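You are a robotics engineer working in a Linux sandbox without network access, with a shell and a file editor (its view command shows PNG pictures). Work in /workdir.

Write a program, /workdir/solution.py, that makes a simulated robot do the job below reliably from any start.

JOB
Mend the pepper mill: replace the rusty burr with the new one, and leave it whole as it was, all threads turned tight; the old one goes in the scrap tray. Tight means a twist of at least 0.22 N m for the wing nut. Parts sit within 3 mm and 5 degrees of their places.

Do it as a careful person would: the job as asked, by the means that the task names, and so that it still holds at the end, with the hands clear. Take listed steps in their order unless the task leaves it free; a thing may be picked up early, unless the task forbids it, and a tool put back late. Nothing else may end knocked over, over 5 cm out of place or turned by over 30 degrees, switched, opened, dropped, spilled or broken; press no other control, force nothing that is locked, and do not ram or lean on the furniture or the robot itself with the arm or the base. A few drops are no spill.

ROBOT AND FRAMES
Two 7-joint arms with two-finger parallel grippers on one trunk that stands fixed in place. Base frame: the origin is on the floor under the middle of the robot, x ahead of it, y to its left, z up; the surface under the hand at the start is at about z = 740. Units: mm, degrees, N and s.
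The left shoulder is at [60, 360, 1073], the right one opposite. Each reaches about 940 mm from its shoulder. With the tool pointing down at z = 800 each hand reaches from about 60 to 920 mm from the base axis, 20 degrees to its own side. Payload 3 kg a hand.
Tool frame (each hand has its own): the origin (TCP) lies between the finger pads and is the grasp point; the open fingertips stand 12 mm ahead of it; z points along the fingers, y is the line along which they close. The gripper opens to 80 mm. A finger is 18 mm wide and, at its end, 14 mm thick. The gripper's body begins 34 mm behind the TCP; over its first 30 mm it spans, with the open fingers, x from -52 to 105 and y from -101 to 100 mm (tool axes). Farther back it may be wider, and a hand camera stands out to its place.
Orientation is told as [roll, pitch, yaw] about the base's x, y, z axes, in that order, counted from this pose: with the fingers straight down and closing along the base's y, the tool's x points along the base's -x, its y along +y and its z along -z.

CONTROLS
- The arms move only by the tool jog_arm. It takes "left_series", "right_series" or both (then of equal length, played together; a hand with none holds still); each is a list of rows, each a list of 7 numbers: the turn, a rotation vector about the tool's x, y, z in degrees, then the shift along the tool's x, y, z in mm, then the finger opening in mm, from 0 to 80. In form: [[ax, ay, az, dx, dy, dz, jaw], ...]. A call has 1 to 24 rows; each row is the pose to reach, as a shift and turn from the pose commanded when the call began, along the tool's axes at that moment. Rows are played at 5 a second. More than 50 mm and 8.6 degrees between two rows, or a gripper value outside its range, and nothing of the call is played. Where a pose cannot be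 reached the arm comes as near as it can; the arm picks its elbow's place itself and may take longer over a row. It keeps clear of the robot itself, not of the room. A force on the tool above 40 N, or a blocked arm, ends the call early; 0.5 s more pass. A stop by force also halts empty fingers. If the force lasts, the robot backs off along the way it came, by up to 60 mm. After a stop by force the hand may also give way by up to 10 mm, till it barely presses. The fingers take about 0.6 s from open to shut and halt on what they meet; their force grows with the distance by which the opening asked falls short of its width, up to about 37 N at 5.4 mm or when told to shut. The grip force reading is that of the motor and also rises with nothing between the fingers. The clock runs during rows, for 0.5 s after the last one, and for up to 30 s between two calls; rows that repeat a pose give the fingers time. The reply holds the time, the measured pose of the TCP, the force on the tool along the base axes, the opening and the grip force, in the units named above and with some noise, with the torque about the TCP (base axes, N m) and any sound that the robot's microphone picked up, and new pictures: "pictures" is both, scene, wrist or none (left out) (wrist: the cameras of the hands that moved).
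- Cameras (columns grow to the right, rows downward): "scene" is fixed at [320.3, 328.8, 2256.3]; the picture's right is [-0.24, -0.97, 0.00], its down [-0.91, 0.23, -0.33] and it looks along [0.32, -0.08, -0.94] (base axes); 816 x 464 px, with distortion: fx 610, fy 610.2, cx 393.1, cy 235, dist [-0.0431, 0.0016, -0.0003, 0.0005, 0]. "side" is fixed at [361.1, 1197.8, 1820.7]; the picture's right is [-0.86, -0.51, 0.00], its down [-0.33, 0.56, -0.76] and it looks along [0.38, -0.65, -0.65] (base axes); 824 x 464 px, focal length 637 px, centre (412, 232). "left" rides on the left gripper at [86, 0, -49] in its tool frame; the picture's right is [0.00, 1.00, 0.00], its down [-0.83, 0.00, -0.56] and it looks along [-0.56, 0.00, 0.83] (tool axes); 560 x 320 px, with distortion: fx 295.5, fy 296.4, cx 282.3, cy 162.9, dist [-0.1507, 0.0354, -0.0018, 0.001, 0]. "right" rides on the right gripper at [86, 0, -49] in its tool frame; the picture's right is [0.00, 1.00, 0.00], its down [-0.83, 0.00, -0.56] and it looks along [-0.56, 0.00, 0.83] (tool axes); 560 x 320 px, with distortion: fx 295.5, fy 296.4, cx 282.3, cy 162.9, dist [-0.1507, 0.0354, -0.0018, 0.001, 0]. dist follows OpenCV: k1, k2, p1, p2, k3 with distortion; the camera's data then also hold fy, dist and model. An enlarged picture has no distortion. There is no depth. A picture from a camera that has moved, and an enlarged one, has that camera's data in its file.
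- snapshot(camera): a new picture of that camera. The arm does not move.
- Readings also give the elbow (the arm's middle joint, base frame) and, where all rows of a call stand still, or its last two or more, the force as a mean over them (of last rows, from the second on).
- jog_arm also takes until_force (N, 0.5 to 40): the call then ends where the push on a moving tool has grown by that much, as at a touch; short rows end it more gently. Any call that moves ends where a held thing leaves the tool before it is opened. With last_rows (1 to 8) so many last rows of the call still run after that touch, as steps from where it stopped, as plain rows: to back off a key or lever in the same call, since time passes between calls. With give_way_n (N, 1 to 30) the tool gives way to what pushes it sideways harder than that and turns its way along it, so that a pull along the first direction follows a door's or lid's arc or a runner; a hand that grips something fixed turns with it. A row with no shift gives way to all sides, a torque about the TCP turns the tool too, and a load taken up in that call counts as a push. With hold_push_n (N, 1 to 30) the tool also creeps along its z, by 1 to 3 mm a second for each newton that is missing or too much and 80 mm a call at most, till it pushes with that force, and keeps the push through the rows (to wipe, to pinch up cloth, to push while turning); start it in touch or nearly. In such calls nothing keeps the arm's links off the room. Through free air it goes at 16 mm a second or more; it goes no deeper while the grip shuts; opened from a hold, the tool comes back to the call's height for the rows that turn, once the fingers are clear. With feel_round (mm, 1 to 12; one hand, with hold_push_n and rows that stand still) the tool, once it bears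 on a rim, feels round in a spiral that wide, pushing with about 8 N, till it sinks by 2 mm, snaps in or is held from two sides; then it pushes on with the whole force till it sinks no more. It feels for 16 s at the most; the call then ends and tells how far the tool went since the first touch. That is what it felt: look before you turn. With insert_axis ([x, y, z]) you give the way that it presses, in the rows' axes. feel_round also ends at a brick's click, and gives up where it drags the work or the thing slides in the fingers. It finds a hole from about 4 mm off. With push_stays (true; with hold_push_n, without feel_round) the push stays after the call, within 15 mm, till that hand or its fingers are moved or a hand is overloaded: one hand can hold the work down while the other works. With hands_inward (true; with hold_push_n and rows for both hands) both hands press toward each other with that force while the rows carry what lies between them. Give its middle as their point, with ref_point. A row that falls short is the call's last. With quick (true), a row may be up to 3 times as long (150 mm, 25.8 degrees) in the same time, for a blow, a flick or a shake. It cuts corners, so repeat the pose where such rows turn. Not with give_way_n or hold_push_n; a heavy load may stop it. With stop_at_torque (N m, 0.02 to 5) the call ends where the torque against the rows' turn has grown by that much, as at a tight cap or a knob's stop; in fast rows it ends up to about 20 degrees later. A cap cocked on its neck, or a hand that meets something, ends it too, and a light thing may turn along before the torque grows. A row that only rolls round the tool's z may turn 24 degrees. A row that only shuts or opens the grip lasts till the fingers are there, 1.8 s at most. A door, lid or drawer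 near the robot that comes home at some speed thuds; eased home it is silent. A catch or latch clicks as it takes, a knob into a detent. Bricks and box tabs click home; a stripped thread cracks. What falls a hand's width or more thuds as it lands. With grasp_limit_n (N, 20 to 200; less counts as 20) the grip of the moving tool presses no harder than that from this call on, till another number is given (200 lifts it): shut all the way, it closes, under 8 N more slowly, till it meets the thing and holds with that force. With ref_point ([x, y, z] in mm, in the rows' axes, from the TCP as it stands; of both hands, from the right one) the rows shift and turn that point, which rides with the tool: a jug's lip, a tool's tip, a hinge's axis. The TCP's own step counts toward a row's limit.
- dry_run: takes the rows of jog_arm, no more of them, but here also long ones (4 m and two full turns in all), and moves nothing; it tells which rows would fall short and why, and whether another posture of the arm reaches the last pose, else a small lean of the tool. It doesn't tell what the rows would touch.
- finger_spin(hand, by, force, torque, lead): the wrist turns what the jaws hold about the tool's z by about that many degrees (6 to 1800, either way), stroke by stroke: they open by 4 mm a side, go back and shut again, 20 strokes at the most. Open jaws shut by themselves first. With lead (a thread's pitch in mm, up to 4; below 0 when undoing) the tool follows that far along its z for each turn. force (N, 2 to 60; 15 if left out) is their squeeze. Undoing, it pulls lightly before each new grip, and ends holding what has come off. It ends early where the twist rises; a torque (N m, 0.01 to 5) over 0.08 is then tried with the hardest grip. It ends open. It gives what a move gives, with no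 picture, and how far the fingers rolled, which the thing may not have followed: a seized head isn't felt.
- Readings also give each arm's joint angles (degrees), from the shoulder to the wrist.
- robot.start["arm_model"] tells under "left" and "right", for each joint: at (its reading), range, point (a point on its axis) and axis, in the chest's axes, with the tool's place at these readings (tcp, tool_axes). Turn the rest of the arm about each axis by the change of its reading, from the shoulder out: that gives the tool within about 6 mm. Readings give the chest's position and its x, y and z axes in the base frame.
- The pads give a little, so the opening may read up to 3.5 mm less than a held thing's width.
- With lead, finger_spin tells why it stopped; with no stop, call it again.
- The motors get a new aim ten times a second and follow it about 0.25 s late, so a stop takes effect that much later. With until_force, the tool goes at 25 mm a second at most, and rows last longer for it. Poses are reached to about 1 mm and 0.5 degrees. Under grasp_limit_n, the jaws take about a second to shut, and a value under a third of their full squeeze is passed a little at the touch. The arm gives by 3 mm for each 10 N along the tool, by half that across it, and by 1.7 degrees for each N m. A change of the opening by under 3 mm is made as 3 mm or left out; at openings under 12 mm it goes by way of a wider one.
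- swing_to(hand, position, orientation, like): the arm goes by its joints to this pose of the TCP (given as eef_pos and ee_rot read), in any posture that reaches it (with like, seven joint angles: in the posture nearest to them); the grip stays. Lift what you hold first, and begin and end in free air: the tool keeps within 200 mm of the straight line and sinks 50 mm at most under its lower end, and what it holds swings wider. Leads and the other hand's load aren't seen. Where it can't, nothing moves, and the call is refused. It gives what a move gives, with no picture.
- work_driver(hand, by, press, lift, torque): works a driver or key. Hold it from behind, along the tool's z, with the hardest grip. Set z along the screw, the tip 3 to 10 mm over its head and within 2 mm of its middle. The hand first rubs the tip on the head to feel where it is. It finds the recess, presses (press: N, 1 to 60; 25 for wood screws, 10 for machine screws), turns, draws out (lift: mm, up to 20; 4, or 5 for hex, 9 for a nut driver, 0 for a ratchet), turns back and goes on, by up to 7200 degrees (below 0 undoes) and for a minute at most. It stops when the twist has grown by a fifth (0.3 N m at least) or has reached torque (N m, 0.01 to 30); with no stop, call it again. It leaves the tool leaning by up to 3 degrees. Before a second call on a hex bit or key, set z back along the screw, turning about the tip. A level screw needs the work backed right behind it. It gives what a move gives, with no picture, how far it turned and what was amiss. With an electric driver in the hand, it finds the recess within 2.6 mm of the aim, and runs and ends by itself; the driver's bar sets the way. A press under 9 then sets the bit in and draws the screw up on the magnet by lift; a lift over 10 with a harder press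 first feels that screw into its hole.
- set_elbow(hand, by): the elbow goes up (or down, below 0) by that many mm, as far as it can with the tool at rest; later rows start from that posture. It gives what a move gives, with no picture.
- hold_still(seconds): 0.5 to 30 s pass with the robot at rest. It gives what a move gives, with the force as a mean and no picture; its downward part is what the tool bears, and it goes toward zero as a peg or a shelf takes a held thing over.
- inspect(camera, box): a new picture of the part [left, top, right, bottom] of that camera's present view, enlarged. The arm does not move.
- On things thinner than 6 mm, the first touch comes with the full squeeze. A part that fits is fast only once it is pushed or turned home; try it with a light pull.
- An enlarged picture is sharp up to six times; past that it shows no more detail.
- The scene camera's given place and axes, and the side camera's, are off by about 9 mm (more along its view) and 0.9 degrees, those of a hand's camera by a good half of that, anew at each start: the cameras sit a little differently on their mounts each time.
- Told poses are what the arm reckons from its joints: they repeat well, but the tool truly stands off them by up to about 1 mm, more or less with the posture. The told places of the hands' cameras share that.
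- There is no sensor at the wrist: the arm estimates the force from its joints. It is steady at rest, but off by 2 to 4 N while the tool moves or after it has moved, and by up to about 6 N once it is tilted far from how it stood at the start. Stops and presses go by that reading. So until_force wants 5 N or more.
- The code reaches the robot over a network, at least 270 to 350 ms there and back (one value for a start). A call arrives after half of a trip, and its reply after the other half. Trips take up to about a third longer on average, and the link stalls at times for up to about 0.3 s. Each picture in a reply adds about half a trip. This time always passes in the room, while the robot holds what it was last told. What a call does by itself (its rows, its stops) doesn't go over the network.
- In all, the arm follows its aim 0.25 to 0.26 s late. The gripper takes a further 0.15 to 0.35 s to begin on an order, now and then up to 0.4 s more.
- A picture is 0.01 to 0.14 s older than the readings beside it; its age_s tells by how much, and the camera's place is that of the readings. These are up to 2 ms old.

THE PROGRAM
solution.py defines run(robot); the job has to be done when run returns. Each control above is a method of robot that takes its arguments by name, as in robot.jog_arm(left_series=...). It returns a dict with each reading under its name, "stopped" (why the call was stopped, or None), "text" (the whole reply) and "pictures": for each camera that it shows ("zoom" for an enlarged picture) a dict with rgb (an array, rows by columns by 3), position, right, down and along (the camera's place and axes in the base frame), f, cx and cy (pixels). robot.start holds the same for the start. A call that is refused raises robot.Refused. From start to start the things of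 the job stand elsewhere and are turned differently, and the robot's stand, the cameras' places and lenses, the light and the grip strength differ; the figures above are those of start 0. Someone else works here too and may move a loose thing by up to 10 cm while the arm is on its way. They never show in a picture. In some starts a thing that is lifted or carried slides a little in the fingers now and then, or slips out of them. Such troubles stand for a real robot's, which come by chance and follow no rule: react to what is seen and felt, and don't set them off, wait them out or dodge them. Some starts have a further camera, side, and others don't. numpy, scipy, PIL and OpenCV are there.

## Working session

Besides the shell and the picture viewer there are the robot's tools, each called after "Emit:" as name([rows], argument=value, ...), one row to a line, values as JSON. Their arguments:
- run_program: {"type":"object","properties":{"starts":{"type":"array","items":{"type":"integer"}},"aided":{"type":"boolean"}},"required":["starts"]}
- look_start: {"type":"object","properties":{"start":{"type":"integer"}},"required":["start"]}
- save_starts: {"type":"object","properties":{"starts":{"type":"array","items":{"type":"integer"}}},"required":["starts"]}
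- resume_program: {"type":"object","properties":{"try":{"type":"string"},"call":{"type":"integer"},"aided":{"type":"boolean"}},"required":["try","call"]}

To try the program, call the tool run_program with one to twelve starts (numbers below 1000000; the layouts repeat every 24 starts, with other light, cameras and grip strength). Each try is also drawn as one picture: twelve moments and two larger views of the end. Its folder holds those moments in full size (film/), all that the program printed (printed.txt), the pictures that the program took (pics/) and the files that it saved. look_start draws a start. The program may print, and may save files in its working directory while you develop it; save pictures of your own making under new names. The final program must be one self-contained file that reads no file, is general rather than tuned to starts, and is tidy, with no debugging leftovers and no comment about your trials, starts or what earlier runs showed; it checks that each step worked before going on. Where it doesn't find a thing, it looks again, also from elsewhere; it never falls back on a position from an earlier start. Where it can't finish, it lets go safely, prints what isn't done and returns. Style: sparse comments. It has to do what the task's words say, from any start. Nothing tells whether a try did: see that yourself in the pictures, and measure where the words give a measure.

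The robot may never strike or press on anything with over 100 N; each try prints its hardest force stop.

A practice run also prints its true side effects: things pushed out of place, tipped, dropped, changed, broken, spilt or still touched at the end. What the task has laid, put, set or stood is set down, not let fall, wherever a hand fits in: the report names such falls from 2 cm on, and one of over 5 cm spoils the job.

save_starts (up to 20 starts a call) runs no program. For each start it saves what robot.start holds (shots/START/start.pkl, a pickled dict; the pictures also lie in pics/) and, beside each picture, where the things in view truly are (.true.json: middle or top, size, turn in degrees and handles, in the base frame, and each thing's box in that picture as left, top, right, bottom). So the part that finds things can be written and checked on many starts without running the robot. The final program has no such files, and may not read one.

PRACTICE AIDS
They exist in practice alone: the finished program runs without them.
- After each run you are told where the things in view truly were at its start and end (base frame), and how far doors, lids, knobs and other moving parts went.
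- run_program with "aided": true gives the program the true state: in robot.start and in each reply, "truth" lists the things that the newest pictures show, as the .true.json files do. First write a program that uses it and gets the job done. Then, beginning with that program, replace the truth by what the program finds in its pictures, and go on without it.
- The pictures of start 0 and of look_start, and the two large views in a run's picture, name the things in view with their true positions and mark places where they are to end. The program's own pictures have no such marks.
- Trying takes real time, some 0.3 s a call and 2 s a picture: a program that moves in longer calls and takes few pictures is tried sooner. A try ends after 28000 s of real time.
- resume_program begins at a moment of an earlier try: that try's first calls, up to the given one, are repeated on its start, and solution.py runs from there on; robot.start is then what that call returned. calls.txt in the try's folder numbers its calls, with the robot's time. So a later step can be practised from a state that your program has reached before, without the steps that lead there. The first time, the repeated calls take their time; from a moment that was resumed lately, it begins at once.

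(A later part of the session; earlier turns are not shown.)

```bash
cd /workdir && cat dev/src/20_vision*
```

```text
# ---------------------------------------------------------------- pictures

CONTRASTS = {"brass": ("black", "red", "green", "grey", "rust", "steel"), "red": ("black", "green", "grey", "wood", "steel"),
             "green": ("black", "red", "grey", "wood", "rust", "steel"), "rust": ("black", "green", "grey"),
             "black": ("red", "wood"), "steel": ("black", "wood")}


def likeness(rgb, table, loose=False):
    """How much the pixels look like each colour (0 to 1), judged against the table's colour."""
    tone = np.log((rgb * (table.mean() / table) + 12) / (table.mean() + 12))
    warm, yellow, light = tone[..., 0] - tone[..., 1], tone[..., 1] - tone[..., 2], tone.max(axis=-1)
    return {
        "red": expit((warm - yellow - (0.12 if loose else 0.55)) / 0.06) * expit((warm - (0.2 if loose else 0.35)) / 0.05),
        "green": expit((-warm - 0.17) / 0.04) * expit((yellow + 0.08) / 0.05),
        "brass": expit((yellow - 0.3) / 0.06) * expit((yellow - np.minimum(warm + 0.1, 0.5)) / 0.05) * expit(warm / 0.03),
        "wood": expit((yellow - 0.17) / 0.04) * expit((0.33 - warm) / 0.04) * expit((warm - 0.05) / 0.03),
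        "rust": expit((warm - 0.3) / 0.05) * expit((yellow - 0.05) / 0.06) * expit((warm - yellow + 0.1) / 0.06),
        "black": expit((-light - 0.85) / 0.12) * expit((0.25 - np.abs(warm)) / 0.06),
        "grey": np.maximum(expit((-yellow - 0.09) / 0.025), expit((-light - 0.55) / 0.08)) * expit((0.12 - np.abs(warm)) / 0.04),
        "steel": np.maximum(expit((-yellow - 0.08) / 0.02), expit((-light - 0.24) / 0.04) * expit((0.08 - yellow) / 0.03))
                 * expit((0.12 - np.abs(warm)) / 0.04) * expit((light + 0.8) / 0.06),
        "table": expit((0.13 - np.hypot(warm, yellow)) / 0.02) * expit((light + 0.6) / 0.08),
    }


class View:
    """A picture with its camera; `fix` is the camera's pose relative to the told one."""

    def __init__(self, picture, fix, tint=None):
        self.rgb = np.asarray(picture["rgb"], np.float32)
        self.told = np.eye(4)
        axes = np.array([picture["right"], picture["down"], picture["along"]], float).T
        self.told[:3, :3] = Rotation.from_matrix(axes).as_matrix()
        self.told[:3, 3] = picture["position"]
        self.pose = self.told @ fix
        self.focal = np.array([picture["f"], picture.get("fy", picture["f"])], float)
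        self.centre = np.array([picture["cx"], picture["cy"]], float)
        self.dist = np.array(picture.get("dist", np.zeros(5)), float)
        self.size = np.array(self.rgb.shape[1::-1])
        self.fingers = []
        pixels = self.rgb[::4, ::4].reshape(-1, 3)
        pale = pixels[pixels.min(axis=1) > max(0.68 * pixels.max(axis=1).mean(), 40)]
        level = np.median(pale if len(pale) > 200 else pixels, axis=0) + 1
        self.table = (level if tint is None else tint * level.mean()).astype(np.float32)
        self.tint = self.table / self.table.mean()

    def distort(self, flat):
        k1, k2, p1, p2, k3 = self.dist
        x, y = flat[..., 0], flat[..., 1]
        r2 = x * x + y * y
        gain = 1 + r2 * (k1 + r2 * (k2 + r2 * k3))
        bent = np.stack([x * gain + 2 * p1 * x * y + p2 * (r2 + 2 * x * x),
                         y * gain + 2 * p2 * x * y + p1 * (r2 + 2 * y * y)], axis=-1)
        return bent * self.focal + self.centre

    def project(self, points, pose=None):
        local = apply(inverse(self.pose if pose is None else pose), points)
        return self.distort(local[..., :2] / np.maximum(local[..., 2:], 1.0))

    def shows(self, pixels, margin=0):
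        return np.all((pixels >= margin) & (pixels <= self.size - 1 - margin), axis=-1)

    def rays(self, pixels):
        """The lines of sight of pixels, in the base frame, one unit deep."""
        flat = (np.asarray(pixels, float) - self.centre) / self.focal
        for _ in range(6):
            flat = flat + (pixels - self.distort(flat)) / self.focal
        return flat @ self.pose[:3, :2].T + self.pose[:3, 2]

    def point(self, pixel, z):
        """The point at height z that a pixel shows."""
        ray = self.rays(pixel)
        return self.pose[:3, 3] + ray * (z - self.pose[2, 3]) / min(ray[2], -1e-3)

    def depth(self, point):
        return max((point - self.pose[:3, 3]) @ self.pose[:3, 2], 1.0)

    def scale(self, point):
        """Pixels per millimetre at a point."""
        return self.focal[0] / self.depth(point)

    def sample(self, pixels):
        pixels = np.ascontiguousarray(pixels, np.float32)
        return cv2.remap(self.rgb, pixels[..., 0], pixels[..., 1], cv2.INTER_LINEAR, borderMode=cv2.BORDER_REPLICATE)


def outline(view, solids, pose, others=(), spacing=3.0):
    """Points on the visible outline of each colour: in the part's frame, with picture normals."""
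    to_camera = inverse(view.pose) @ pose
    points, normals, owners = [], [], []
    for index, solid in enumerate(solids):
        local = apply(to_camera, solid.points)
        ahead = local[:, 2] > 5
        if solid.colour is None or ahead.sum() < 3:
            continue
        flat = local[ahead, :2] / local[ahead, 2:]
        ring = cv2.convexHull((flat * view.focal).astype(np.float32), returnPoints=False).ravel()
        ring = np.append(ring, ring[0])
        sides = np.diff(flat[ring], axis=0)
        run = np.append(0, np.cumsum(np.linalg.norm(sides, axis=1))) * view.focal[0]
        at = np.arange(spacing / 2, run[-1], max(spacing, run[-1] / 400))
        side = np.searchsorted(run, at) - 1
        share = ((at - run[side]) / np.diff(run)[side])[:, None]
        corners, depth = solid.points[ahead][ring], local[ahead, 2:][ring]
        near, far = (1 - share) / depth[side], share / depth[side + 1]
        points.append((corners[side] * near + corners[side + 1] * far) / (near + far))
        normals.append(np.stack([sides[side, 1], -sides[side, 0]], axis=1))
        owners.append(np.full(len(at), index))
    if not points:
        return np.zeros((0, 3)), np.zeros((0, 2)), np.zeros(0, object)
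    points, normals, owners = np.concatenate(points), np.concatenate(normals), np.concatenate(owners)
    normals /= np.linalg.norm(normals, axis=1, keepdims=True)
    colours = np.array([solid.colour for solid in solids], object)[owners]

    local = apply(to_camera, points)
    flat = local[:, :2] / local[:, 2:]
    pixels = view.distort(flat)
    along = view.distort(flat + 1e-3 * np.stack([-normals[:, 1], normals[:, 0]], axis=1)) - pixels
    keep = view.shows(pixels, 4) & (np.abs(flat).max(axis=1) < 1.5)
    beside = local + np.pad(normals, ((0, 0), (0, 1))) * local[:, 2:] * 2.0 / view.focal[0]
    for group, place in [(solids, pose), *others, *view.fingers]:
        back = inverse(place) @ view.pose
        for index, solid in enumerate(group):
            test = keep & (owners != index) if group is solids and place is pose else keep.copy()
            met = solid.met_at(back[:3, 3], apply(back, beside[test]))
            blends = (colours[test] == solid.colour) | (solid.colour is None)
            keep[test] = met >= np.where(blends, np.inf, 0.995)
    normals = np.stack([along[:, 1], -along[:, 0]], axis=1) / np.linalg.norm(along, axis=1, keepdims=True)
    return points[keep], normals[keep], colours[keep]


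def edges(view, pixels, normals, colours, reach):
    """Along each normal, the offset (pixels) at which the colour ends, and whether it does."""
    steps = np.arange(-np.ceil(reach) - 3.5, np.ceil(reach) + 3.6, 0.5)
    line = pixels[:, None] + normals[:, None] * steps[None, :, None]
    across = np.stack([-normals[:, 1], normals[:, 0]], axis=1)[:, None]
    strip = sum(view.sample(line + k * across) for k in (-0.8, 0, 0.8)) / 3
    like = likeness(strip, view.table, loose=True)
    # Steel mirrors its surroundings, so only its contrast with the background tells where it ends.
    contrast = np.log((strip + 20) / (strip[:, -4:].mean(axis=1, keepdims=True) + 20))
    like["steel"] = expit((np.linalg.norm(contrast, axis=2) + 2 * np.ptp(contrast, axis=2) - 0.3) / 0.07)
    member = np.zeros(strip.shape[:2], np.float32)
    for colour in set(colours):
        member[colours == colour] = like[colour][colours == colour]
    smooth = cv2.GaussianBlur(128 * (strip / 128) ** 2, (7, 1), 1.3)
    slope = np.linalg.norm(np.gradient(smooth, axis=1), axis=2)
    mean = cv2.blur(member, (5, 1))
    fall = np.clip(np.roll(mean, 4, axis=1) - np.roll(mean, -4, axis=1), 0, 1)
    peak = (slope >= np.roll(slope, 1, axis=1)) & (slope >= np.roll(slope, -1, axis=1))
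    worth = peak * fall * np.sqrt(slope) * (np.abs(steps) <= reach) * np.exp(-0.5 * (steps / reach) ** 2)
    best, row = np.clip(worth.argmax(axis=1), 1, len(steps) - 2), np.arange(len(pixels))
    a, b, c = (slope[row, best + k] for k in (-1, 0, 1))
    offset = steps[best] + 0.25 * (a - c) / np.minimum(a - 2 * b + c, -1e-6)
    found = (worth[row, best] > 0) & (fall[row, best] > 0.3) & (b > 0.4)
    return np.where(found, offset, 0.0), found


def fit(solids, pose, views, slack, reach=6.0, pivot=None, others=(), camera_slack=(0,) * 6):
    """Fit a part's outline to the views. `slack` is the doubt in its pose (mm, degrees) in the
    pivot's frame, `reach` how far (mm) to search. Returns the pose and the share of the outline found."""
    pivot = pose if pivot is None else pivot
    doubt = np.array([*slack, *camera_slack], float)
    free = np.flatnonzero(doubt)
    cameras, within = [view.pose for view in views], inverse(pivot) @ pose
    state, share = np.zeros(12), 0.0

    def placed(x):
        return pivot @ nudge(x[:6]) @ within

    def offsets(x, marks):
        part, fix = placed(x), nudge(x[6:])
        return np.concatenate([((view.project(apply(part, points), camera @ fix) - goals) * normals).sum(axis=1)
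                               for view, camera, points, normals, goals in marks])

    for narrow in (1.0, 0.7, 0.4, 0.2, 0.1, 0.0):
        part, marks, total, widths = placed(state), [], 0, []
        for view, camera in zip(views, cameras):
            points, normals, colours = outline(view, solids, part, others)
            if len(points):
                pixels = view.project(apply(part, points))
                width = float(np.clip(narrow * reach * view.scale(apply(part, points.mean(axis=0))), 3.0, 60.0))
                offset, found = edges(view, pixels, normals, colours, width)
                goals = pixels + normals * offset[:, None]
                marks.append((view, camera, points[found], normals[found], goals[found]))
                widths.append(np.full(found.sum(), width))
                total += len(points)
        if sum(map(len, widths)) < 12:
            return pose, 0.0
        tolerance = 0.25 * np.concatenate(widths)
        for _ in range(3):
            miss = offsets(state, marks)
            weight = 0.25 / (1 + (miss / tolerance) ** 2) / np.maximum(tolerance / 3, 1) ** 2
            rates = np.stack([(offsets(state + 0.01 * np.eye(12)[k], marks) - miss) / 0.01 for k in free], axis=1)
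            stiffness = rates.T @ (rates * weight[:, None]) + np.diag(doubt[free] ** -2.0)
            state[free] -= np.linalg.solve(stiffness, rates.T @ (weight * miss) + state[free] / doubt[free] ** 2)
        for view, camera in zip(views, cameras):
            view.pose = camera @ nudge(state[6:])
        share = np.sum(np.abs(offsets(state, marks)) < 1.5) / total
    return placed(state), share


def silhouette(view, solids, pose, corner, shape):
    mask = np.zeros(shape, np.uint8)
    for solid in solids:
        if apply(inverse(view.pose) @ pose, solid.points)[:, 2].min() > 5:
            pixels = np.clip(view.project(apply(pose, solid.points)) - corner, -2000, 2000)
            cv2.fillConvexPoly(mask, cv2.convexHull(np.round(pixels * 16).astype(np.int32)), 1, cv2.LINE_8, 4)
    return mask


def backdrop(view, known):
    """For each pixel, the depth and the colour of the nearest known thing."""
    depth, colours = np.full(view.rgb.shape[:2], np.inf), np.full(view.rgb.shape[:2], "table", object)
    for solids, pose in [*known, *view.fingers]:
        back, eye = inverse(pose), view.pose[:3, 3]
        for solid in solids:
            rows, columns = np.nonzero(silhouette(view, [solid], pose, (0, 0), depth.shape))
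            met = solid.met_at(apply(back, eye), apply(back, eye + view.rays(np.stack([columns, rows], axis=1))))
            nearer = met < depth[rows, columns]
            depth[rows[nearer], columns[nearer]], colours[rows[nearer], columns[nearer]] = met[nearer], solid.colour
    return depth, colours


def colour_mask(view, solids, known=(), clear_from=np.inf):
    """Where the picture has a part's colours, and where it could show them. Known things hide the part,
    unless they lie beyond the depth `clear_from` and its colour stands out against theirs."""
    rgb = cv2.GaussianBlur(view.rgb, (0, 0), 0.7)
    bare = likeness(rgb, view.table)["table"].astype(np.float32)
    shade = (cv2.blur(bare * rgb.mean(axis=2) / view.table.mean(), (81, 81)) + 0.02) / (cv2.blur(bare, (81, 81)) + 0.02)
    like = likeness(rgb / shade[..., None], view.table)
    depth, behind = backdrop(view, known)
    mask, visible = np.zeros(depth.shape, bool), np.ones(depth.shape, bool)
    for colour in {solid.colour for solid in solids}:
        stands_out = np.any([behind == other for other in ("table", *CONTRASTS.get(colour, ()))], axis=0)
        shown = cv2.erode((stands_out & (depth >= clear_from)).astype(np.uint8), np.ones((5, 5), np.uint8)) > 0
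        mask |= shown & (like[colour] > 0.5)
        visible &= shown
    return mask, visible | mask


def overlap(view, solids, pose, mask, visible):
    """How well a part's silhouette covers the mask about it (0 to 1)."""
    pixels = view.project(apply(pose, corners_of(solids)))
    pad = 4 + 0.15 * np.ptp(pixels, axis=0).max()
    low = np.clip(pixels.min(axis=0) - pad, 0, view.size).astype(int)
    high = np.clip(pixels.max(axis=0) + pad, 0, view.size).astype(int)
    if np.any(high <= low):
        return 0.0
    window = np.s_[low[1]:high[1], low[0]:high[0]]
    drawn = (silhouette(view, solids, pose, low, mask[window].shape) > 0) & visible[window]
    return (drawn & mask[window]).sum() / max((drawn | mask[window]).sum(), 1)


def blobs(mask):
    """The pixels (column, row) of each patch of a mask."""
    joined = cv2.morphologyEx(mask.astype(np.uint8), cv2.MORPH_CLOSE, np.ones((5, 5), np.uint8))
    count, labels, stats, _ = cv2.connectedComponentsWithStats(joined)
    return [np.argwhere(labels == k)[:, ::-1] for k in range(1, count) if stats[k, 4] >= 12]


def in_front(spot):
    return spot[0] > 420 and apart(spot, (0, 0)) < 1100


def sightings(view, solids, known=()):
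    """Poses upright on the table that explain the patches of a thing's colours, as (overlap, pose), the best first."""
    mask, visible = colour_mask(view, solids, known)
    corners = corners_of(solids)
    middle, length = middle_of(solids), length_of(solids)
    found = []
    for pixels in blobs(mask):
        aim = view.point((pixels.min(axis=0) + pixels.max(axis=0)) / 2, TABLE + middle[2])
        if in_front(aim) and 0.25 < np.ptp(pixels, axis=0).max() / view.scale(aim) / length < 2.2:
            poses = []
            for yaw in range(0, 180, 15):
                pose = frame(aim, yaw) @ frame(-middle)
                drawn = view.project(apply(pose, corners))
                pose[:3, 3] += aim - view.point((drawn.min(axis=0) + drawn.max(axis=0)) / 2, aim[2])
                poses.append((overlap(view, solids, pose, mask, visible), pose))
            found.append(max(poses, key=lambda entry: entry[0]))
    return sorted(found, key=lambda entry: -entry[0])


def patches(view, solids, known):
    """Spots at which the picture may show a part, however it lies, as (promise, spot)."""
    depth, found, length = backdrop(view, known)[0], [], length_of(solids)
    for pixels in blobs(colour_mask(view, solids, known, 0)[0]):
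        centre = pixels.mean(axis=0)
        ground = min(view.depth(view.point(centre, TABLE)), np.median(depth[pixels[:, 1], pixels[:, 0]]))
        spot = view.pose[:3, 3] + view.rays(centre) * (ground - 0.15 * length)
        pose = frame(spot, heading(view.pose[:3, 0]), roll=60) @ frame(-middle_of(solids))
        area = len(pixels) / max(silhouette(view, solids, pose, (0, 0), depth.shape).sum(), 1)
        if in_front(spot) and 0.15 < area < 3 and np.ptp(pixels, axis=0).max() < 2 * length * view.scale(spot):
            found.append((min(area, 1 / area), spot))
    return found


def locate(solids, views, known, spot, hints=()):
    """The pose of any attitude near a spot that best explains the views, with its overlap and its share of outline."""
    middle, length = middle_of(solids), length_of(solids)
    windows, square, target = [], 0.02 * np.eye(3), 0.02 * spot
    for view in views:
        mask, visible = colour_mask(view, solids, known, view.depth(spot) - 0.4 * length)
        centre, radius = view.project(spot), (0.7 * length + 25) * view.scale(spot)
        near = [pixels for pixels in blobs(mask) if np.linalg.norm(pixels.mean(axis=0) - centre) < radius]
        if near:
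            pixels = np.concatenate([blob for blob in near if len(blob) > 0.15 * max(map(len, near))])
            ray = view.rays((pixels.min(axis=0) + pixels.max(axis=0)) / 2)
            across = np.eye(3) - np.outer(ray, ray) / (ray @ ray)
            square, target = square + across, target + across @ view.pose[:3, 3]
        low, high = (np.clip(centre + side * 1.3 * radius, 0, view.size).astype(int) for side in (-1, 1))
        window = np.s_[low[1]:high[1], low[0]:high[0]]
        if mask[window].size:
            windows.append((view, low, mask[window], visible[window]))

    def rated(pose):
        pose = raised(pose, max(TABLE - lowest(solids, pose), 0))
        shared, covered = 0, 1
        for view, low, mask, visible in windows:
            drawn = (silhouette(view, solids, pose, low, mask.shape) > 0) & visible
            shared, covered = shared + np.count_nonzero(drawn & mask), covered + np.count_nonzero(drawn | mask)
        return shared / covered, pose

    def stirred(entry, by):
        pivot = frame(apply(entry[1], middle))
        step = nudge(by * chance.normal(size=6) * np.repeat([0.07 * length, 12], 3))
        return max(entry, rated(pivot @ step @ inverse(pivot) @ entry[1]), key=lambda trial: trial[0])

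    chance, centre = np.random.default_rng(0), np.linalg.solve(square, target)
    guesses = [rated(frame(centre, yaw, pitch, roll) @ frame(-middle))
               for yaw in range(0, 360, 20) for pitch in (-60, -30, 0, 30, 60) for roll in range(0, 360, 45)]
    for keep, by in ((40, 1.0), (14, 0.5), (5, 0.25)):
        guesses = sorted(guesses, key=lambda entry: -entry[0])[:keep]
        for _ in range(500 // keep):
            guesses = [stirred(entry, by * chance.random()) for entry in guesses]
    results = []
    for _, pose in guesses + sorted(map(rated, hints), key=lambda entry: -entry[0])[:3]:
        for reach in (6, 3):
            pose, share = fit(solids, pose, views, (4, 4, 4, 10, 10, 10), reach, frame(apply(pose, middle)), known)
        results.append((pose, rated(pose)[0], share))
    return max(results, key=lambda result: result[1] + 0.5 * result[2])
```

```bash
cd /workdir && cat dev/src/30_arm*
```

```text
# ---------------------------------------------------------------- arms

class Slipped(Trouble):
    """The held part is no longer in the fingers."""


class Blocked(Trouble):
    """The hand did not get to where it was sent."""


class Arm:
    def __init__(self, robot, side):
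        self.robot, self.side, self.reply = robot, side, robot.start
        self.sign = 1 if side == "left" else -1
        model = robot.start["arm_model"][side]
        self.shoulder = np.add(robot.start["chest position"], model["point"][0])
        self.easy_joints = [float(angle) for angle in model["at"]]
        self.jaw, self.width = 80.0, None
        self.fix, self.tint = np.eye(4), None

    def read(self, name):
        return np.array(self.reply[f"{self.side}_{name}"], float)

    @property
    def pose(self):
        roll, pitch, yaw = self.read("ee_rot")
        return tool_at(self.read("eef_pos"), yaw, pitch, roll)

    @property
    def at(self):
        return self.read("eef_pos")

    @property
    def gap(self):
        return float(self.read("finger_gap"))

    def bearing(self, point):
        return heading(np.asarray(point)[:2] - self.shoulder[:2])

    def angles(self, pose):
        """Roll, pitch and yaw, with the yaw unwound as the last joint's range requires."""
        roll, pitch, yaw = Rotation.from_matrix(pose[:3, :3] @ DOWN).as_euler("xyz", degrees=True)
        return np.array([roll, pitch, nearest(yaw, self.bearing(pose[:3, 3]) - 45 * self.sign)])

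    def wrist(self, pose):
        """The flange and the middle of the wrist at a tool pose, counted from the shoulder."""
        axis = pose[:3, 2]
        flange = pose[:3, 3] - 207 * axis - self.shoulder
        across = flange - (flange @ axis) * axis
        return flange, flange - 88 * across / np.linalg.norm(across)

    def posture(self, pose):
        """The reach that is left over (mm) and the bend of the wrist (joint 6), the elbow being up."""
        axis, (flange, wrist) = pose[:3, 2], self.wrist(pose)
        span = np.linalg.norm(wrist)
        slope = np.arccos(min((393 ** 2 + span ** 2 - 327 ** 2) / (2 * 393 * span), 1)) - np.arcsin(wrist[2] / span)
        lean = np.arctan2(axis @ unit(heading(flange)), -axis[2])
        return 719 - span, 78 - np.degrees(slope + lean)

    def forearm_clearance(self, pose, obstacles):
        """The wrist and the forearm's side bar, taken as a row of balls, against the table and the obstacles' corners."""
        flange, wrist = self.wrist(pose)
        aside = self.sign * np.cross(pose[:3, 2], flange - wrist) / 88
        back = 0.3 * UP - wrist / np.linalg.norm(wrist)
        balls = self.shoulder + np.array([flange, wrist, wrist + 45 * aside, *[wrist + 85 * aside + k * back for k in (0, 50, 100)]])
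        corners = np.concatenate([apply(place, corners_of(solids)) for solids, place in obstacles])
        return min(np.linalg.norm(corners[:, None] - balls, axis=2).min(), balls[:, 2].min() - TABLE) - 55

    def reaches(self, pose):
        spare, bend = self.posture(pose)
        turn = self.sign * (self.angles(pose)[2] - self.bearing(pose[:3, 3]))
        return spare > 3 and bend > -30 and -197 < turn < 112 and apart(pose[:3, 3], self.shoulder) > 280

    def drawn_in(self, pose, spare=5.0):
        """The pose, drawn toward the shoulder as far as the arm's reach demands."""
        for _ in range(5):
            lack = min(spare - self.posture(pose)[0], apart(pose[:3, 3], self.shoulder) - 400)
            if lack > 0:
                pose = frame(-lack * unit(self.bearing(pose[:3, 3]))) @ pose
        return pose

    def play(self, rows, **options):
        rows = [[float(value) for value in row] for row in rows]
        self.reply = self.robot.jog_arm(**{f"{self.side}_series": rows}, **options)
        self.jaw = rows[-1][6]
        stopped = self.reply["stopped"]
        if self.width is not None and self.jaw == 0:
            if stopped and "left the tool" in stopped:
                self.reply = self.robot.hold_still(seconds=0.8)
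            if self.gap < 0.5 * self.width:
                self.width = None
                raise Slipped("a part slipped from the fingers")
        return stopped

    def shift(self, by, turn=0.0, pace=30.0, spin=8.0, rest=0, **options):
        """Go on from the commanded pose by a shift in base axes and a roll, counted as seen from above."""
        step = np.concatenate([-turn * UP, self.pose[:3, :3].T @ np.asarray(by, float)])
        count = int(np.ceil(max(np.linalg.norm(by) / pace, abs(turn) / spin, 1)))
        rows = [[*step * min(k + 1, count) / count, self.jaw] for k in range(min(count + rest, 24))]
        return self.play(rows, **options)

    def course(self, start, goal, pace):
        """The way between two poses, straight where the reach allows, in legs that ease in and out: a pose for each row."""
        def along(share):
            return self.drawn_in(tool_at(start[:3, 3] + share * way, *(first + share * turn)[::-1]), spare)

        first, way = self.angles(start), goal[:3, 3] - start[:3, 3]
        turn, spare = self.angles(goal) - first, min(5, self.posture(start)[0], self.posture(goal)[0])
        length = 20 * np.linalg.norm(np.diff([along(k / 20)[:3, 3] for k in range(21)], axis=0), axis=1).max()
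        span = max(length / pace, np.hypot(abs(turn[0]) + abs(turn[2]), turn[1]) / 7.8)
        legs = int(span // 20) + 1
        speeds = np.ones(max(int(np.ceil(span / legs + (span > 1))), 1))
        speeds[[0, -1]] = 0.5
        return [[along((leg + share) / legs) for share in np.cumsum(speeds) / speeds.sum()] for leg in range(legs)]

    def move(self, goal, jaw=None, pace=42.0, rest=0, via=(), **options):
        """Go to a pose by way of others. Returns why the move was stopped, if it was."""
        stops = [self.pose, *via, goal]
        legs = [leg for start, end in zip(stops, stops[1:]) for leg in self.course(start, end, pace)]
        stopped = None
        while legs and not stopped:
            poses = legs.pop(0)
            while legs and len(poses) + len(legs[0]) < 23:
                poses = poses + poses[-1:] + legs.pop(0)
            steps = inverse(self.pose) @ np.array(poses + poses[-1:] * rest)
            turns = Rotation.from_matrix(steps[:, :3, :3]).as_rotvec(degrees=True)
            rows = [[*turn, *step[:3, 3], self.jaw if jaw is None else jaw] for turn, step in zip(turns, steps)]
            stopped = self.play(rows, **options) or (None if self.near(poses[-1], 7, 3) else "the hand fell short")
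        return stopped

    def near(self, goal, distance, angle):
        error = inverse(goal) @ self.pose
        return np.linalg.norm(error[:3, 3]) < distance and Rotation.from_matrix(error[:3, :3]).magnitude() < np.radians(angle)

    def go(self, goal, jaw=None, height=0.0):
        """Move through free air, crossing over at a given height or higher, and make sure of arriving."""
        for attempt in range(4):
            if attempt == 2:
                self.unwind()
                height = max(height, ALOFT + 40)
            ends = () if self.near(raised(goal, self.at[2] - goal[2, 3]), 25, 20) else (self.pose, goal)
            via = [self.drawn_in(raised(end, height - end[2, 3])) for end in ends if end[2, 3] < height - 5]
            stopped = self.move(goal, jaw, via=via)
            if self.near(goal, 5, 3):
                return
            if stopped and "short" not in stopped:
                raise Blocked(f"the {self.side} hand was stopped on its way: {stopped}")
        raise Blocked(f"the {self.side} hand cannot get to {goal[:3, 3].round()}")

    def unwind(self):
        """Take up the easiest posture again, high over the table, when joints have run into their ends."""
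        aloft = tool_at(self.shoulder + (620, 0, 10), 0)
        self.move(aloft, via=[self.drawn_in(raised(self.pose, aloft[2, 3] - self.at[2]))])
        note("UNWIND", self.pose, self.read("joint angles"))  #DEV
        if self.at[2] > aloft[2, 3] - 30:
            with suppress(self.robot.Refused):
                self.reply = self.robot.swing_to(hand=self.side, position=aloft[:3, 3].tolist(), orientation=[0.0, 0.0, 0.0],
                                                 like=self.easy_joints)

    def settle(self, goal):
        for _ in range(3):
            if not self.near(goal, 0.45, 0.25):
                self.move(goal, rest=1)

    def lower(self, goal, force=6.0):
        """Go down toward a pose till something is felt. Returns the height left."""
        for _ in range(6):
            level = self.at[2]
            stopped = self.move(goal, pace=2.5 if level - goal[2, 3] < 45 else 4.5, until_force=force)
            if not stopped or level - self.at[2] < 1.5:
                break
        return self.at[2] - goal[2, 3]

    def set_jaw(self, opening):
        self.width = None
        self.play([[0, 0, 0, 0, 0, 0, opening]] * 2)

    def clasp(self, low, high):
        """Shut the fingers and tell whether they hold something of the expected width."""
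        self.set_jaw(0.0)
        if low < self.gap < high:
            self.width = self.gap
        return self.width is not None

    def look(self):
        self.play([[0, 0, 0, 0, 0, 0, self.jaw]], pictures="wrist")
        view = View(self.reply["pictures"][self.side], self.fix, self.tint)
        view.fingers = [(fingers(self.gap), self.pose)]
        return view

    def aimed_at(self, point, yaw, pitch, distance):
        """The tool pose from which the hand's camera has a point in the middle of its picture."""
        sight = np.array([86.0, 0.0, -49.0]) + distance * np.array([-0.56, 0.0, 0.83])
        return self.drawn_in(tool_at(point - tool_at((0, 0, 0), yaw, pitch)[:3, :3] @ sight, yaw, pitch))
```

```bash
cd /workdir && sed -n 1,430p dev/src/40_job*
```

```text
# ---------------------------------------------------------------- the job

LEAD = 1.25 / 360
IN_HAND = (1, 0.3, 4, 1.5, 4, 2)
RINGS = [r * unit(a + 20 * r) for r, n in ((0, 1), (1.3, 6), (2.7, 10), (4.2, 14)) for a in np.arange(n) * 360 / n]
TWISTS = (0, 10, 20, 30, 40, 50, 5, 15, 25, 35, 45, 55)
HEX_PLAY = 7.0
ROUND_ABOUT = ((108, 0, 185), (18, 0, 185), (-72, 0, 185), (-152, 25, 200))


class OutOfReach(Trouble):
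    """A loose part cannot be seen or gripped."""


def diameters(x, z, width):
    return [((x, 0, z), unit(angle), width) for angle in range(0, 180, 10)]


class Part:
    """`grips` are the usual tool poses in the part's frame, the best first, and `turn` is the handiest yaw for them.
    `pinches` are further holds, as (middle, direction, width). `period` is the part's symmetry, `rise` frees it
    from the mill, `beside` is where it is best parked, counted from the mill, and `stance` is its tilt there."""

    def __init__(self, name, solids, grips, pinches, opening, width, turn, period, rise, beside, stance=0):
        self.name, self.solids, self.grips, self.pinches = name, solids, grips, pinches
        self.opening, self.width, self.turn, self.period = opening, width, turn, period
        self.rise, self.beside, self.stance = rise, beside, stance
        self.centre = np.average([solid.points.mean(axis=0) for solid in solids], 0, [solid.volume for solid in solids])
        self.home = self.pose = self.hold = self.arm = None
        self.lost = self.done = False

    @property
    def now(self):
        return self.pose if self.arm is None else self.arm.pose @ self.hold

    @property
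    def spot(self):
        return apply(self.pose, self.centre)

    @property
    def mounted(self):
        return not self.lost and apart(self.now[:3, 3], self.home[:3, 3]) < 12 and tilt_of(self.now) < 25


def make_parts():
    x, y, z = np.eye(3)
    crank = Part("crank", CRANK, [tool_at((0, 0, 13.5), yaw) for yaw in (180, 0)],
                 diameters(0, 8, 23.5) + diameters(74, 22, 25) + [((38, 0, 2.5), y, 13.6), ((38, 0, 2.5), z, 5)],
                 opening=45, width=23.7, turn=-170, period=360, rise=30, beside=(-100, 450))
    nuts = [Part("wing nut", NUT, [tool_at((0, 0, 13.3), 0)],
                 [((0, 0, 14.5), x, 36.5), ((0, 0, 6), y, 16.5), *[((0, -2 * s, 9), (0, 0.5 * s, 0.866), 19) for s in (-1, 1)]],
                 opening=44, width=16.0, turn=10, period=180, rise=20, beside=(-160, aside)) for aside in (350, 270)]
    bridge = Part("bridge", BRIDGE, [tool_at((0, 0, 25), 0)],
                  diameters(0, 18, 23.7) + [((along, 0, 5), *way) for along in (-45, -25, 25, 45) for way in ((y, 23.6), (z, 10))],
                  opening=45, width=23.7, turn=-80, period=180, rise=66, beside=(-170, 130))
    hopper = Part("hopper", HOPPER, [tool_at((-2, -44, 68.5), 0, -45)], diameters(0, 12, 56),
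                  opening=18, width=4.1, turn=-72, period=15, rise=132, beside=(-20, 185))
    shank = [pinch for height in (55, 75, 100) for pinch in diameters(0, height, 11.8)]
    rusty = Part("rusty burr", burr_solids("rust"), [tool_at((0, 0, 63), 0, -60) @ frame(-3 * UP)], shank,
                 opening=36, width=11.6, turn=-10, period=5, rise=30, beside=(-170, -300), stance=97)
    burr = Part("new burr", burr_solids("steel"),
                [tool_at((0, 0, 104), 0, -25), tool_at((0, 0, 97), 0, -45), tool_at((0, 0, 73), 0, -50) @ frame(-5.5 * UP)],
                shank, opening=40, width=11.8, turn=10, period=5, rise=30, beside=(-170, 0), stance=97)
    return crank, *nuts, bridge, hopper, rusty, burr


class Job:
    def __init__(self, robot):
        self.robot = robot
        self.left, self.right = Arm(robot, "left"), Arm(robot, "right")
        self.parts = make_parts()
        self.crank, *self.nuts, self.bridge, self.hopper, self.rusty, self.burr = self.parts
        self.covers = self.parts[:5]
        self.mill = self.tray = self.block = self.spare_block = None
        self.table, self.strokes, self.to_do, self.failed_grips = TABLE, 0, [], []
        self.chance = np.random.default_rng(0)

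    def things(self, *without):
        things = [(solids, pose) for solids, pose in ((BASE, self.mill), (TRAY_WALLS, self.tray), (BLOCK, self.block),
                                                      (BLOCK, self.spare_block)) if solids not in without]
        things += [(part.solids, part.now) for part in self.parts if part not in without and not part.lost]
        return [(solids, pose) for solids, pose in things if pose is not None]

    def owner(self, part):
        return self.right if part is self.rusty else self.left

    def withdraw(self, arm):
        rest = tool_at(arm.shoulder + (320, 140 * arm.sign, 25), 0)
        if not arm.near(rest, 20, 20):
            arm.go(rest, height=ALOFT + 60)

    def make_room(self, arm):
        self.withdraw(self.right if arm is self.left else self.left)

    def view_of(self, arm, point, turn, pitch, distance):
        """A picture of a point, the hand turned from the arm's bearing."""
        self.make_room(arm)
        for more in range(0, 200, 20):
            pose = arm.aimed_at(point, arm.bearing(point) + turn * arm.sign, pitch, distance + more)
            if pose[2, 3] > TABLE + 240 or clearance(apply(pose, hand_points(arm.jaw)), self.things()) > 28:
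                break
        with suppress(Blocked):
            arm.go(pose, height=ALOFT)
        return arm.look()

    # ------------------------------------------------------------ finding

    def overviews(self):
        """Pictures of the whole table, first from the fixed cameras and then from the hands."""
        for camera in ("scene", "side"):
            if camera in self.robot.start["pictures"]:
                self.withdraw(self.right)
                self.withdraw(self.left)
                yield View(self.robot.snapshot(camera=camera)["pictures"][camera], np.eye(4))
        for arm, bearing in product((self.left, self.right), (-30, -5, 20)):
            yield self.view_of(arm, (arm.shoulder + 720 * unit(bearing * arm.sign)) * (1, 1, 0) + TABLE * UP, 0, 10, 450)

    def survey(self):
        seen = []
        for view in self.overviews():
            seen.append(view)
            found = sightings(view, TOP)
            if found and found[0][0] > 0.4 and self.measure_mill(found[0][1]):
                break
        else:
            raise Trouble("the mill is not to be seen")
        self.adjust_right_camera()
        self.tray = self.seek(self.right, TRAY, seen, self.tray_in, "scrap tray")
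        self.block = self.seek(self.left, BLOCK, seen, self.block_in, "new burr")
        self.burr.pose = raised(self.block, 5)

    def measure_mill(self, rough):
        """Fit the mill and the hand camera's mounting to views from all round."""
        arm = self.left
        view = self.view_of(arm, apply(rough, 145 * UP), 18, 0, 280)
        found = sightings(view, TOP)
        if not found or found[0][0] < 0.35:
            return False
        arm.tint = view.tint
        pose, _ = fit(TOP, found[0][1], [view], (10, 10, 0, 0, 0, 8), reach=14)
        views = [view] + [self.view_of(arm, apply(pose, 145 * UP), *stand) for stand in ((18, -35, 250), *ROUND_ABOUT, (-72, -30, 240))]
        pose, share = fit(TOP, pose, views, (10, 10, 10, 0, 0, 5), reach=10, camera_slack=(5, 5, 5, 0.6, 0.6, 0.6))
        note("mill", pose, share)  #DEV
        if share < 0.45:
            return False
        arm.fix, self.table = inverse(view.told) @ view.pose, pose[2, 3]
        self.mill = frame(pose[:3, 3], nearest(yaw_of(pose), arm.bearing(pose[:3, 3]) - 90, 180))
        places = ((0, 171), (-60, 142), (60, 142), (0, 132), (0, 68), (0, 53), (0, 53))
        for part, (x, z) in zip(self.parts, places):
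            part.home = self.mill @ frame((x, 0, z))
            part.pose = None if part is self.burr else part.home
        for part in (self.crank, *self.nuts):
            pose, share = self.pointing(part, views[2:6])
            part.home = part.pose = frame(part.home[:3, 3], yaw_of(pose))
            note("first " + part.name, pose, share)  #DEV
        return True

    def pointing(self, part, views):
        """Fit the crank or a wing nut at its place, whichever way it points."""
        marks = CRANK[2:3] if part is self.crank else NUT
        masks = [colour_mask(view, marks) for view in views]
        turns = [part.home @ frame(yaw=yaw) for yaw in range(0, part.period, 5)]
        best = max(turns, key=lambda turn: sum(overlap(view, marks, turn, *mask) for view, mask in zip(views, masks)))
        return fit(part.solids, best, views, (0.5, 0.5, 3, 1, 3, 5), reach=4, others=self.things(part))

    def adjust_right_camera(self):
        arm = self.right
        views = [self.view_of(arm, apply(self.mill, 130 * UP), *stand) for stand in ((70, -10, 300), (0, -25, 240), (-70, -10, 300))]
        _, share = fit(TOP, self.mill, views, (0,) * 6, reach=10, camera_slack=(5, 5, 5, 0.6, 0.6, 0.6))
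        note("right camera", inverse(views[0].told) @ views[0].pose, share)  #DEV
        if share > 0.35:
            arm.fix, arm.tint = inverse(views[0].told) @ views[0].pose, views[0].tint

    def seek(self, arm, solids, seen, confirm, name):
        """Take a closer look at whatever may be a thing, till it is confirmed."""
        for view in chain(seen, self.overviews()):
            tried = []
            for score, pose in sightings(view, solids, self.things()):
                place = pose[:3, 3]
                if score > 0.3 and 400 < apart(place, arm.shoulder) < 930 and all(apart(place, old) > 40 for old in tried):
                    tried.append(place)
                    pose = confirm(self.view_of(arm, place, 0, 0, 340))
                    if pose is not None:
                        return pose
        raise Trouble(f"the {name} is not to be seen")

    def tray_in(self, view):
        known = self.things(TRAY_WALLS)
        for score, pose in sightings(view, TRAY, known)[:2]:
            pose, share = fit(TRAY, pose, [view], (8, 8, 0, 0, 0, 8), reach=12, others=known)
            note("tray", pose, share, score)  #DEV
            if score > 0.5 and share > 0.35:
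                return pose
        return None

    def block_in(self, view):
        """The block in which the new burr stands."""
        known = self.things(self.burr, BLOCK)
        for score, pose in sightings(view, BLOCK, known)[:3]:
            pose, share = fit(STOCK, pose, [view], (8, 8, 0, 0, 0, 10), reach=10, others=known)
            ring = view.project(apply(pose, [13 * unit(a) + 21 * UP for a in range(0, 360, 30)]))
            wood = likeness(view.sample(ring[None]), view.table)["wood"].mean()
            note("block", pose, share, score, wood)  #DEV
            if score > 0.3 and share > 0.45:
                if wood < 0.4:
                    return pose
                self.spare_block = pose
        return None

    def in_block(self, part):
        return part is self.burr and apart(part.pose[:3, 3], self.block[:3, 3]) < 5 and tilt_of(part.pose) < 10

    def sighted(self, part, view):
        """Bring a resting part's pose up to date from a picture, if it is about where it was."""
        if self.in_block(part):
            pose, share = fit(STOCK, self.block, [view], (3, 3, 0, 0, 0, 4), reach=5, others=self.things(part, BLOCK))
            note("sighted block", pose, share)  #DEV
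            if share > 0.45:
                self.block, part.pose = pose, pose @ inverse(self.block) @ part.pose
            return share > 0.45
        slack = (3, 3, 0, 0, 0, 4 * (part.period >= 180)) if tilt_of(part.pose) < 1 else (1.5, 1.5, 0.5, 2, 2, 3)
        pose, share = fit(part.solids, part.pose, [view], slack, 4, frame(part.spot), self.things(part))
        note("sighted " + part.name, pose, share, part.pose)  #DEV
        if share > 0.35:
            part.pose = pose
        return share > 0.35

    def search(self, part):
        """Find a part that is not where it was, however it lies."""
        last = part.spot * (1, 1, 0) + self.table * UP
        arm, known, tried = self.arm_for(last), self.things(part), []
        stocked, part.lost = self.in_block(part), True
        if not stocked and apart(last, part.home[:3, 3]) < 60 and self.examine(part, apply(part.home, part.centre)):
            return
        around = (self.view_of(arm, last, *stand) for stand in ((0, 15, 430), (-80, 5, 430), (70, 5, 430), (-170, 20, 430)))
        for view in chain(around, self.overviews()):
            block = self.block_in(view) if stocked else None
            if block is not None:
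                self.block, part.pose, part.lost = block, raised(block, 5), False
                return
            spots = sorted(patches(view, part.solids, known), key=lambda entry: apart(entry[1], last) / 250 - entry[0])
            for spot in [spot for _, spot in spots if all(apart(spot, old) > 35 for old in tried)][:2]:
                tried.append(spot)
                if len(tried) < 16 and self.examine(part, spot):
                    return
        raise OutOfReach(f"the {part.name} is not to be found")

    def arm_for(self, spot):
        return self.left if spot[1] > -50 else self.right

    def examine(self, part, spot):
        """Look at a spot from three sides, and take down the part's pose if it is there."""
        arm, known, length = self.arm_for(spot), self.things(part), length_of(part.solids)
        views = [self.view_of(arm, spot, turn, pitch, np.clip(4 * length, 190, 340)) for turn, pitch in ((70, 0), (0, 15), (-80, 0))]
        hints = [raised(part.home, by) @ frame(yaw=yaw) for by in (0, 7, 14) for yaw in range(0, part.period, 10)]
        pose, cover, share = locate(part.solids, views, known, spot, hints * (apart(spot, part.home[:3, 3]) < 60))
        note("examine " + part.name, pose, cover, share, spot, tilt_of(pose), lowest(part.solids, pose))  #DEV
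        buried = clearance(apply(pose, [part.centre]), [(BASE[:3], self.mill)]) < 0
        plain = cover > 0.4 and share > 0.35 or part is self.burr and cover > 0.1 and share > 0.55
        if buried or not (plain or cover > 0.25 and self.in_hopper(part, pose)):
            return False
        if lowest(part.solids, pose) < self.table + 3:
            pose = frame(pose[:3, 3], yaw_of(pose)) if tilt_of(pose) < 10 else pose
            pose = raised(pose, self.table - lowest(part.solids, pose))
        part.pose, part.lost = pose, False
        return True

    def on_table(self, part):
        return not part.lost and lowest(part.solids, part.pose) < self.table + 6

    def in_hopper(self, part, pose):
        return part in self.nuts and clearance(apply(pose, [part.centre]), [(HOPPER, self.hopper.now)]) < 0

    # ------------------------------------------------------------ gripping

    def room(self, arm, part, tool, opening):
        """The hand's least distance from other things on its way down to a grip; negative where it cannot get there."""
        if not (arm.reaches(tool) and arm.reaches(raised(tool, 25))) or tool[2, 3] - sag(tool, opening) < self.table - 1:
            return -np.inf
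        way = (tool, raised(tool, 25), *[raised(tool, by) @ frame(-35 * UP) for by in (25, 70)])
        known = self.things(part)
        room = min(clearance(np.concatenate([apply(pose, hand_points(opening)) for pose in way]), known),
                   arm.forearm_clearance(tool, known))
        failed = any(hand is arm and np.abs((tool - old)[:3] * (60, 60, 60, 1)).max() < 12 for hand, old in self.failed_grips)
        return min(room, -0.5) if failed else room

    def best_grip(self, arm, part, pose, grips):
        """Of the part's like poses and the grips, the handiest pair that leaves the hand room, with that room."""
        def awkward(tool):
            return abs(nearest(arm.angles(tool)[2] - arm.bearing(tool[:3, 3]) - part.turn * arm.sign, 0)) + 600 * abs(tool[2, 1])

        enough, best = 12 if part.stance else 1, (pose, grips[0], -np.inf)
        for grip in grips:
            tools = [pose @ frame(yaw=turn) @ grip for turn in range(0, 360, part.period)]
            for tool in sorted([tool for tool in tools if abs(tool[2, 1]) < 0.4 and tool[2, 2] < -0.45], key=awkward):
                room = self.room(arm, part, tool, part.opening)
                if room > best[2] + 0.5 or room >= enough:
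                    best = tool @ inverse(grip), grip, room
                if room >= enough:
                    return best
        return best

    def grasp(self, part, arm, grip, widths, opening):
        """Shut the fingers on a part after a last look at it, and tell whether they hold it."""
        self.make_room(arm)
        before, tool = part.pose, part.pose @ grip
        try:
            arm.go(arm.drawn_in(raised(tool, 25) @ frame(-35 * UP)), opening, ALOFT)
            if not self.sighted(part, arm.look()):
                self.search(part)
                return False
            if np.linalg.norm((part.pose @ grip - tool)[:3, 3]) > 4 or abs(yaw_of(part.pose @ inverse(before))) > 5:
                return False
            tool = part.pose @ grip
            tool = raised(tool, max(self.table + sag(tool, opening) - tool[2, 3], 0))
            arm.go(raised(tool, 25))
            if arm.lower(tool, force=9) < 2.5:
                arm.settle(tool)
                if arm.clasp(*widths):
                    part.arm, part.hold = arm, inverse(tool) @ part.pose
                    note("clasp " + part.name, arm.gap, arm.pose, tool)  #DEV
                    return True
        except Blocked as trouble:
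            note("BLOCKED " + part.name, trouble)  #DEV
        note("missed " + part.name, arm.gap, arm.pose, tool)  #DEV
        self.failed_grips.append((arm, tool))
        arm.set_jaw(opening)
        arm.shift(25 * UP, pace=8)
        self.search(part)
        return False

    def usual_plan(self, part):
        """The usual grip as (arm, grip, width, the tool's pitch with the part upright), if there is room for it."""
        arm, threaded = self.owner(part), part in self.nuts and part.mounted
        part.pose, grip, room = self.best_grip(arm, part, part.pose, [raised(grip, 2.7 * threaded) for grip in part.grips])
        note("grip " + part.name, part.pose, room)  #DEV
        return (arm, grip, part.width, arm.angles(grip)[1]) if threaded or room > -1 else None

    def take(self, part):
        """Get a part into its usual grip."""
        if part.lost:
            self.search(part)
        for attempt in range(12):
            plan = self.usual_plan(part)
            if plan is None or attempt in (5, 9) and not part.mounted:
                self.set_free(part)
            elif tilt_of(part.pose) > 25 and not part.stance:
                self.rearrange(part, part.beside, *plan)
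            elif self.grasp(part, *plan[:2], (part.width - 2.5, part.width + 2.5), part.opening):
                return
        raise OutOfReach(f"the {part.name} cannot be gripped")

    def skew_pinches(self, part):
        """Pinches from all sides, which turn the part as the fingers shut."""
        points, pinches = filling(part.solids), []
        for middle, angle in product({tuple(part.centre), *[pinch[0] for pinch in part.pinches]}, range(0, 180, 20)):
            across, along = unit(angle) @ part.pose[:3, :3], unit(angle + 90) @ part.pose[:3, :3]
            between = (points[np.abs((points - middle) @ along) < 9] - middle) @ across
            if len(between) and np.ptp(between) < 62:
                pinches.append((middle + across * (between.min() + between.max()) / 2, across, np.ptp(between)))
        return pinches

    def pinch_plans(self, part, pinches):
        """Ways to pinch a part and lay it down nearer to its stance, as (cost, grip, width, the tool's last pitch)."""
        pitches = np.arange(-60, 61, 4)
        ups = np.array([tool_at((0, 0, 0), 0, pitch)[2, :3] for pitch in pitches])
        sags = np.array([sag(tool_at((0, 0, 0), 0, pitch), 40) for pitch in pitches])
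        corners, plans = corners_of(part.solids), []
        for (middle, direction, width), side in product(pinches, (-1, 1)):
            spot, across = apply(part.pose, middle), side * part.pose[:3, :3] @ direction
            if abs(across[2]) > 0.35:
                continue
            for pitch in pitches:
                attitude = frame(spot, heading(across) - 90, roll=np.degrees(np.arcsin(across[2]))) @ tool_at((0, 0, 0), 0, pitch)
                floor = self.table + 0.3 + sag(attitude, width + 14)
                for along, up in product((-8, -4, 0, 4, 8), (0, 6)):
                    tool = frame(along * unit(heading(across) - 90) + max(up, floor - spot[2]) * UP) @ attitude
                    x, _, z = apply(inverse(tool), spot)
                    if min(9 - abs(x), 12 - z) < 2 or z < -6:
                        continue
                    hold = inverse(tool) @ part.pose
                    heights = -(apply(hold, corners) @ ups.T).min(axis=0)
                    tilts = np.degrees(np.arccos(np.clip(ups @ hold[:3, 2], -1, 1)))
                    weight = apply(hold, part.centre)
                    costs = (np.maximum(abs(tilts - part.stance), 8) + heights + ups @ weight + 0.1 * abs(pitches)
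                             + 10 * np.maximum(sags - heights, 0))
                    cost = (costs.min() + 0.1 * abs(pitch) + 60 * abs(across[2]) - 1.5 * min(9 - abs(x), 12 - z, 6)
                            + 0.15 * np.linalg.norm(weight))
                    plans.append((cost, inverse(hold), width, pitches[costs.argmin()]))
        return plans

    def free_pinch(self, part, pinches):
        itself = [(part.solids, part.pose)]
        options = [(cost + 25 * (arm is not self.owner(part)) + 4 * self.chance.random(), arm, *plan)
                   for cost, *plan in self.pinch_plans(part, pinches) for arm in (self.left, self.right)]
        for _, arm, grip, width, pitch in sorted(options, key=lambda option: option[0]):
            tool, opening = part.pose @ grip, width + 14
            if self.room(arm, part, tool, opening) > 1.5:
                way = [apply(raised(tool, by), hand_points(opening)) for by in (0, 8, 16)] + [apply(tool, finger_points(width + 3))]
                if clearance(np.concatenate(way), itself) > 1:
                    return arm, grip, width, pitch
        return None

    def set_free(self, part):
        """Lay a part where its usual grip fits, or else clear away a loose part that bars the way to it."""
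        plan = self.free_pinch(part, part.pinches) or self.free_pinch(part, self.skew_pinches(part))
        if plan:
            return self.rearrange(part, part.beside, *plan)
        far_off = max((other.beside for other in self.covers), key=lambda beside: apart(self.mill[:2, 3] + beside, part.spot))
        for other in sorted(self.covers, key=lambda other: apart(other.spot, part.spot)):
            if other is not part and self.on_table(other) and apart(other.spot, part.spot) < 150:
                plan = self.usual_plan(other) or self.free_pinch(other, other.pinches)
                if plan:
                    return self.rearrange(other, far_off, *plan)
        raise OutOfReach(f"the {part.name} lies where no hand can take it")

    def rearrange(self, part, beside, arm, grip, width, pitch):
        """Take a part by a grip and lay it in the open, the tool turned to a pitch."""
        note("rearrange " + part.name, part.pose, arm.side, part.pose @ grip, width, pitch)  #DEV
        place = self.free_place(arm, part, beside if arm is self.owner(part) else (-170, -130), -85, grip, pitch)
        if self.grasp(part, arm, grip, (2.5, width + 4), width + 14):
            arm.shift(25 * UP, pace=8)
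            self.set_down(part, place)
            self.search(part)

    # ------------------------------------------------------------ carrying

    def check_hold(self, part):
```

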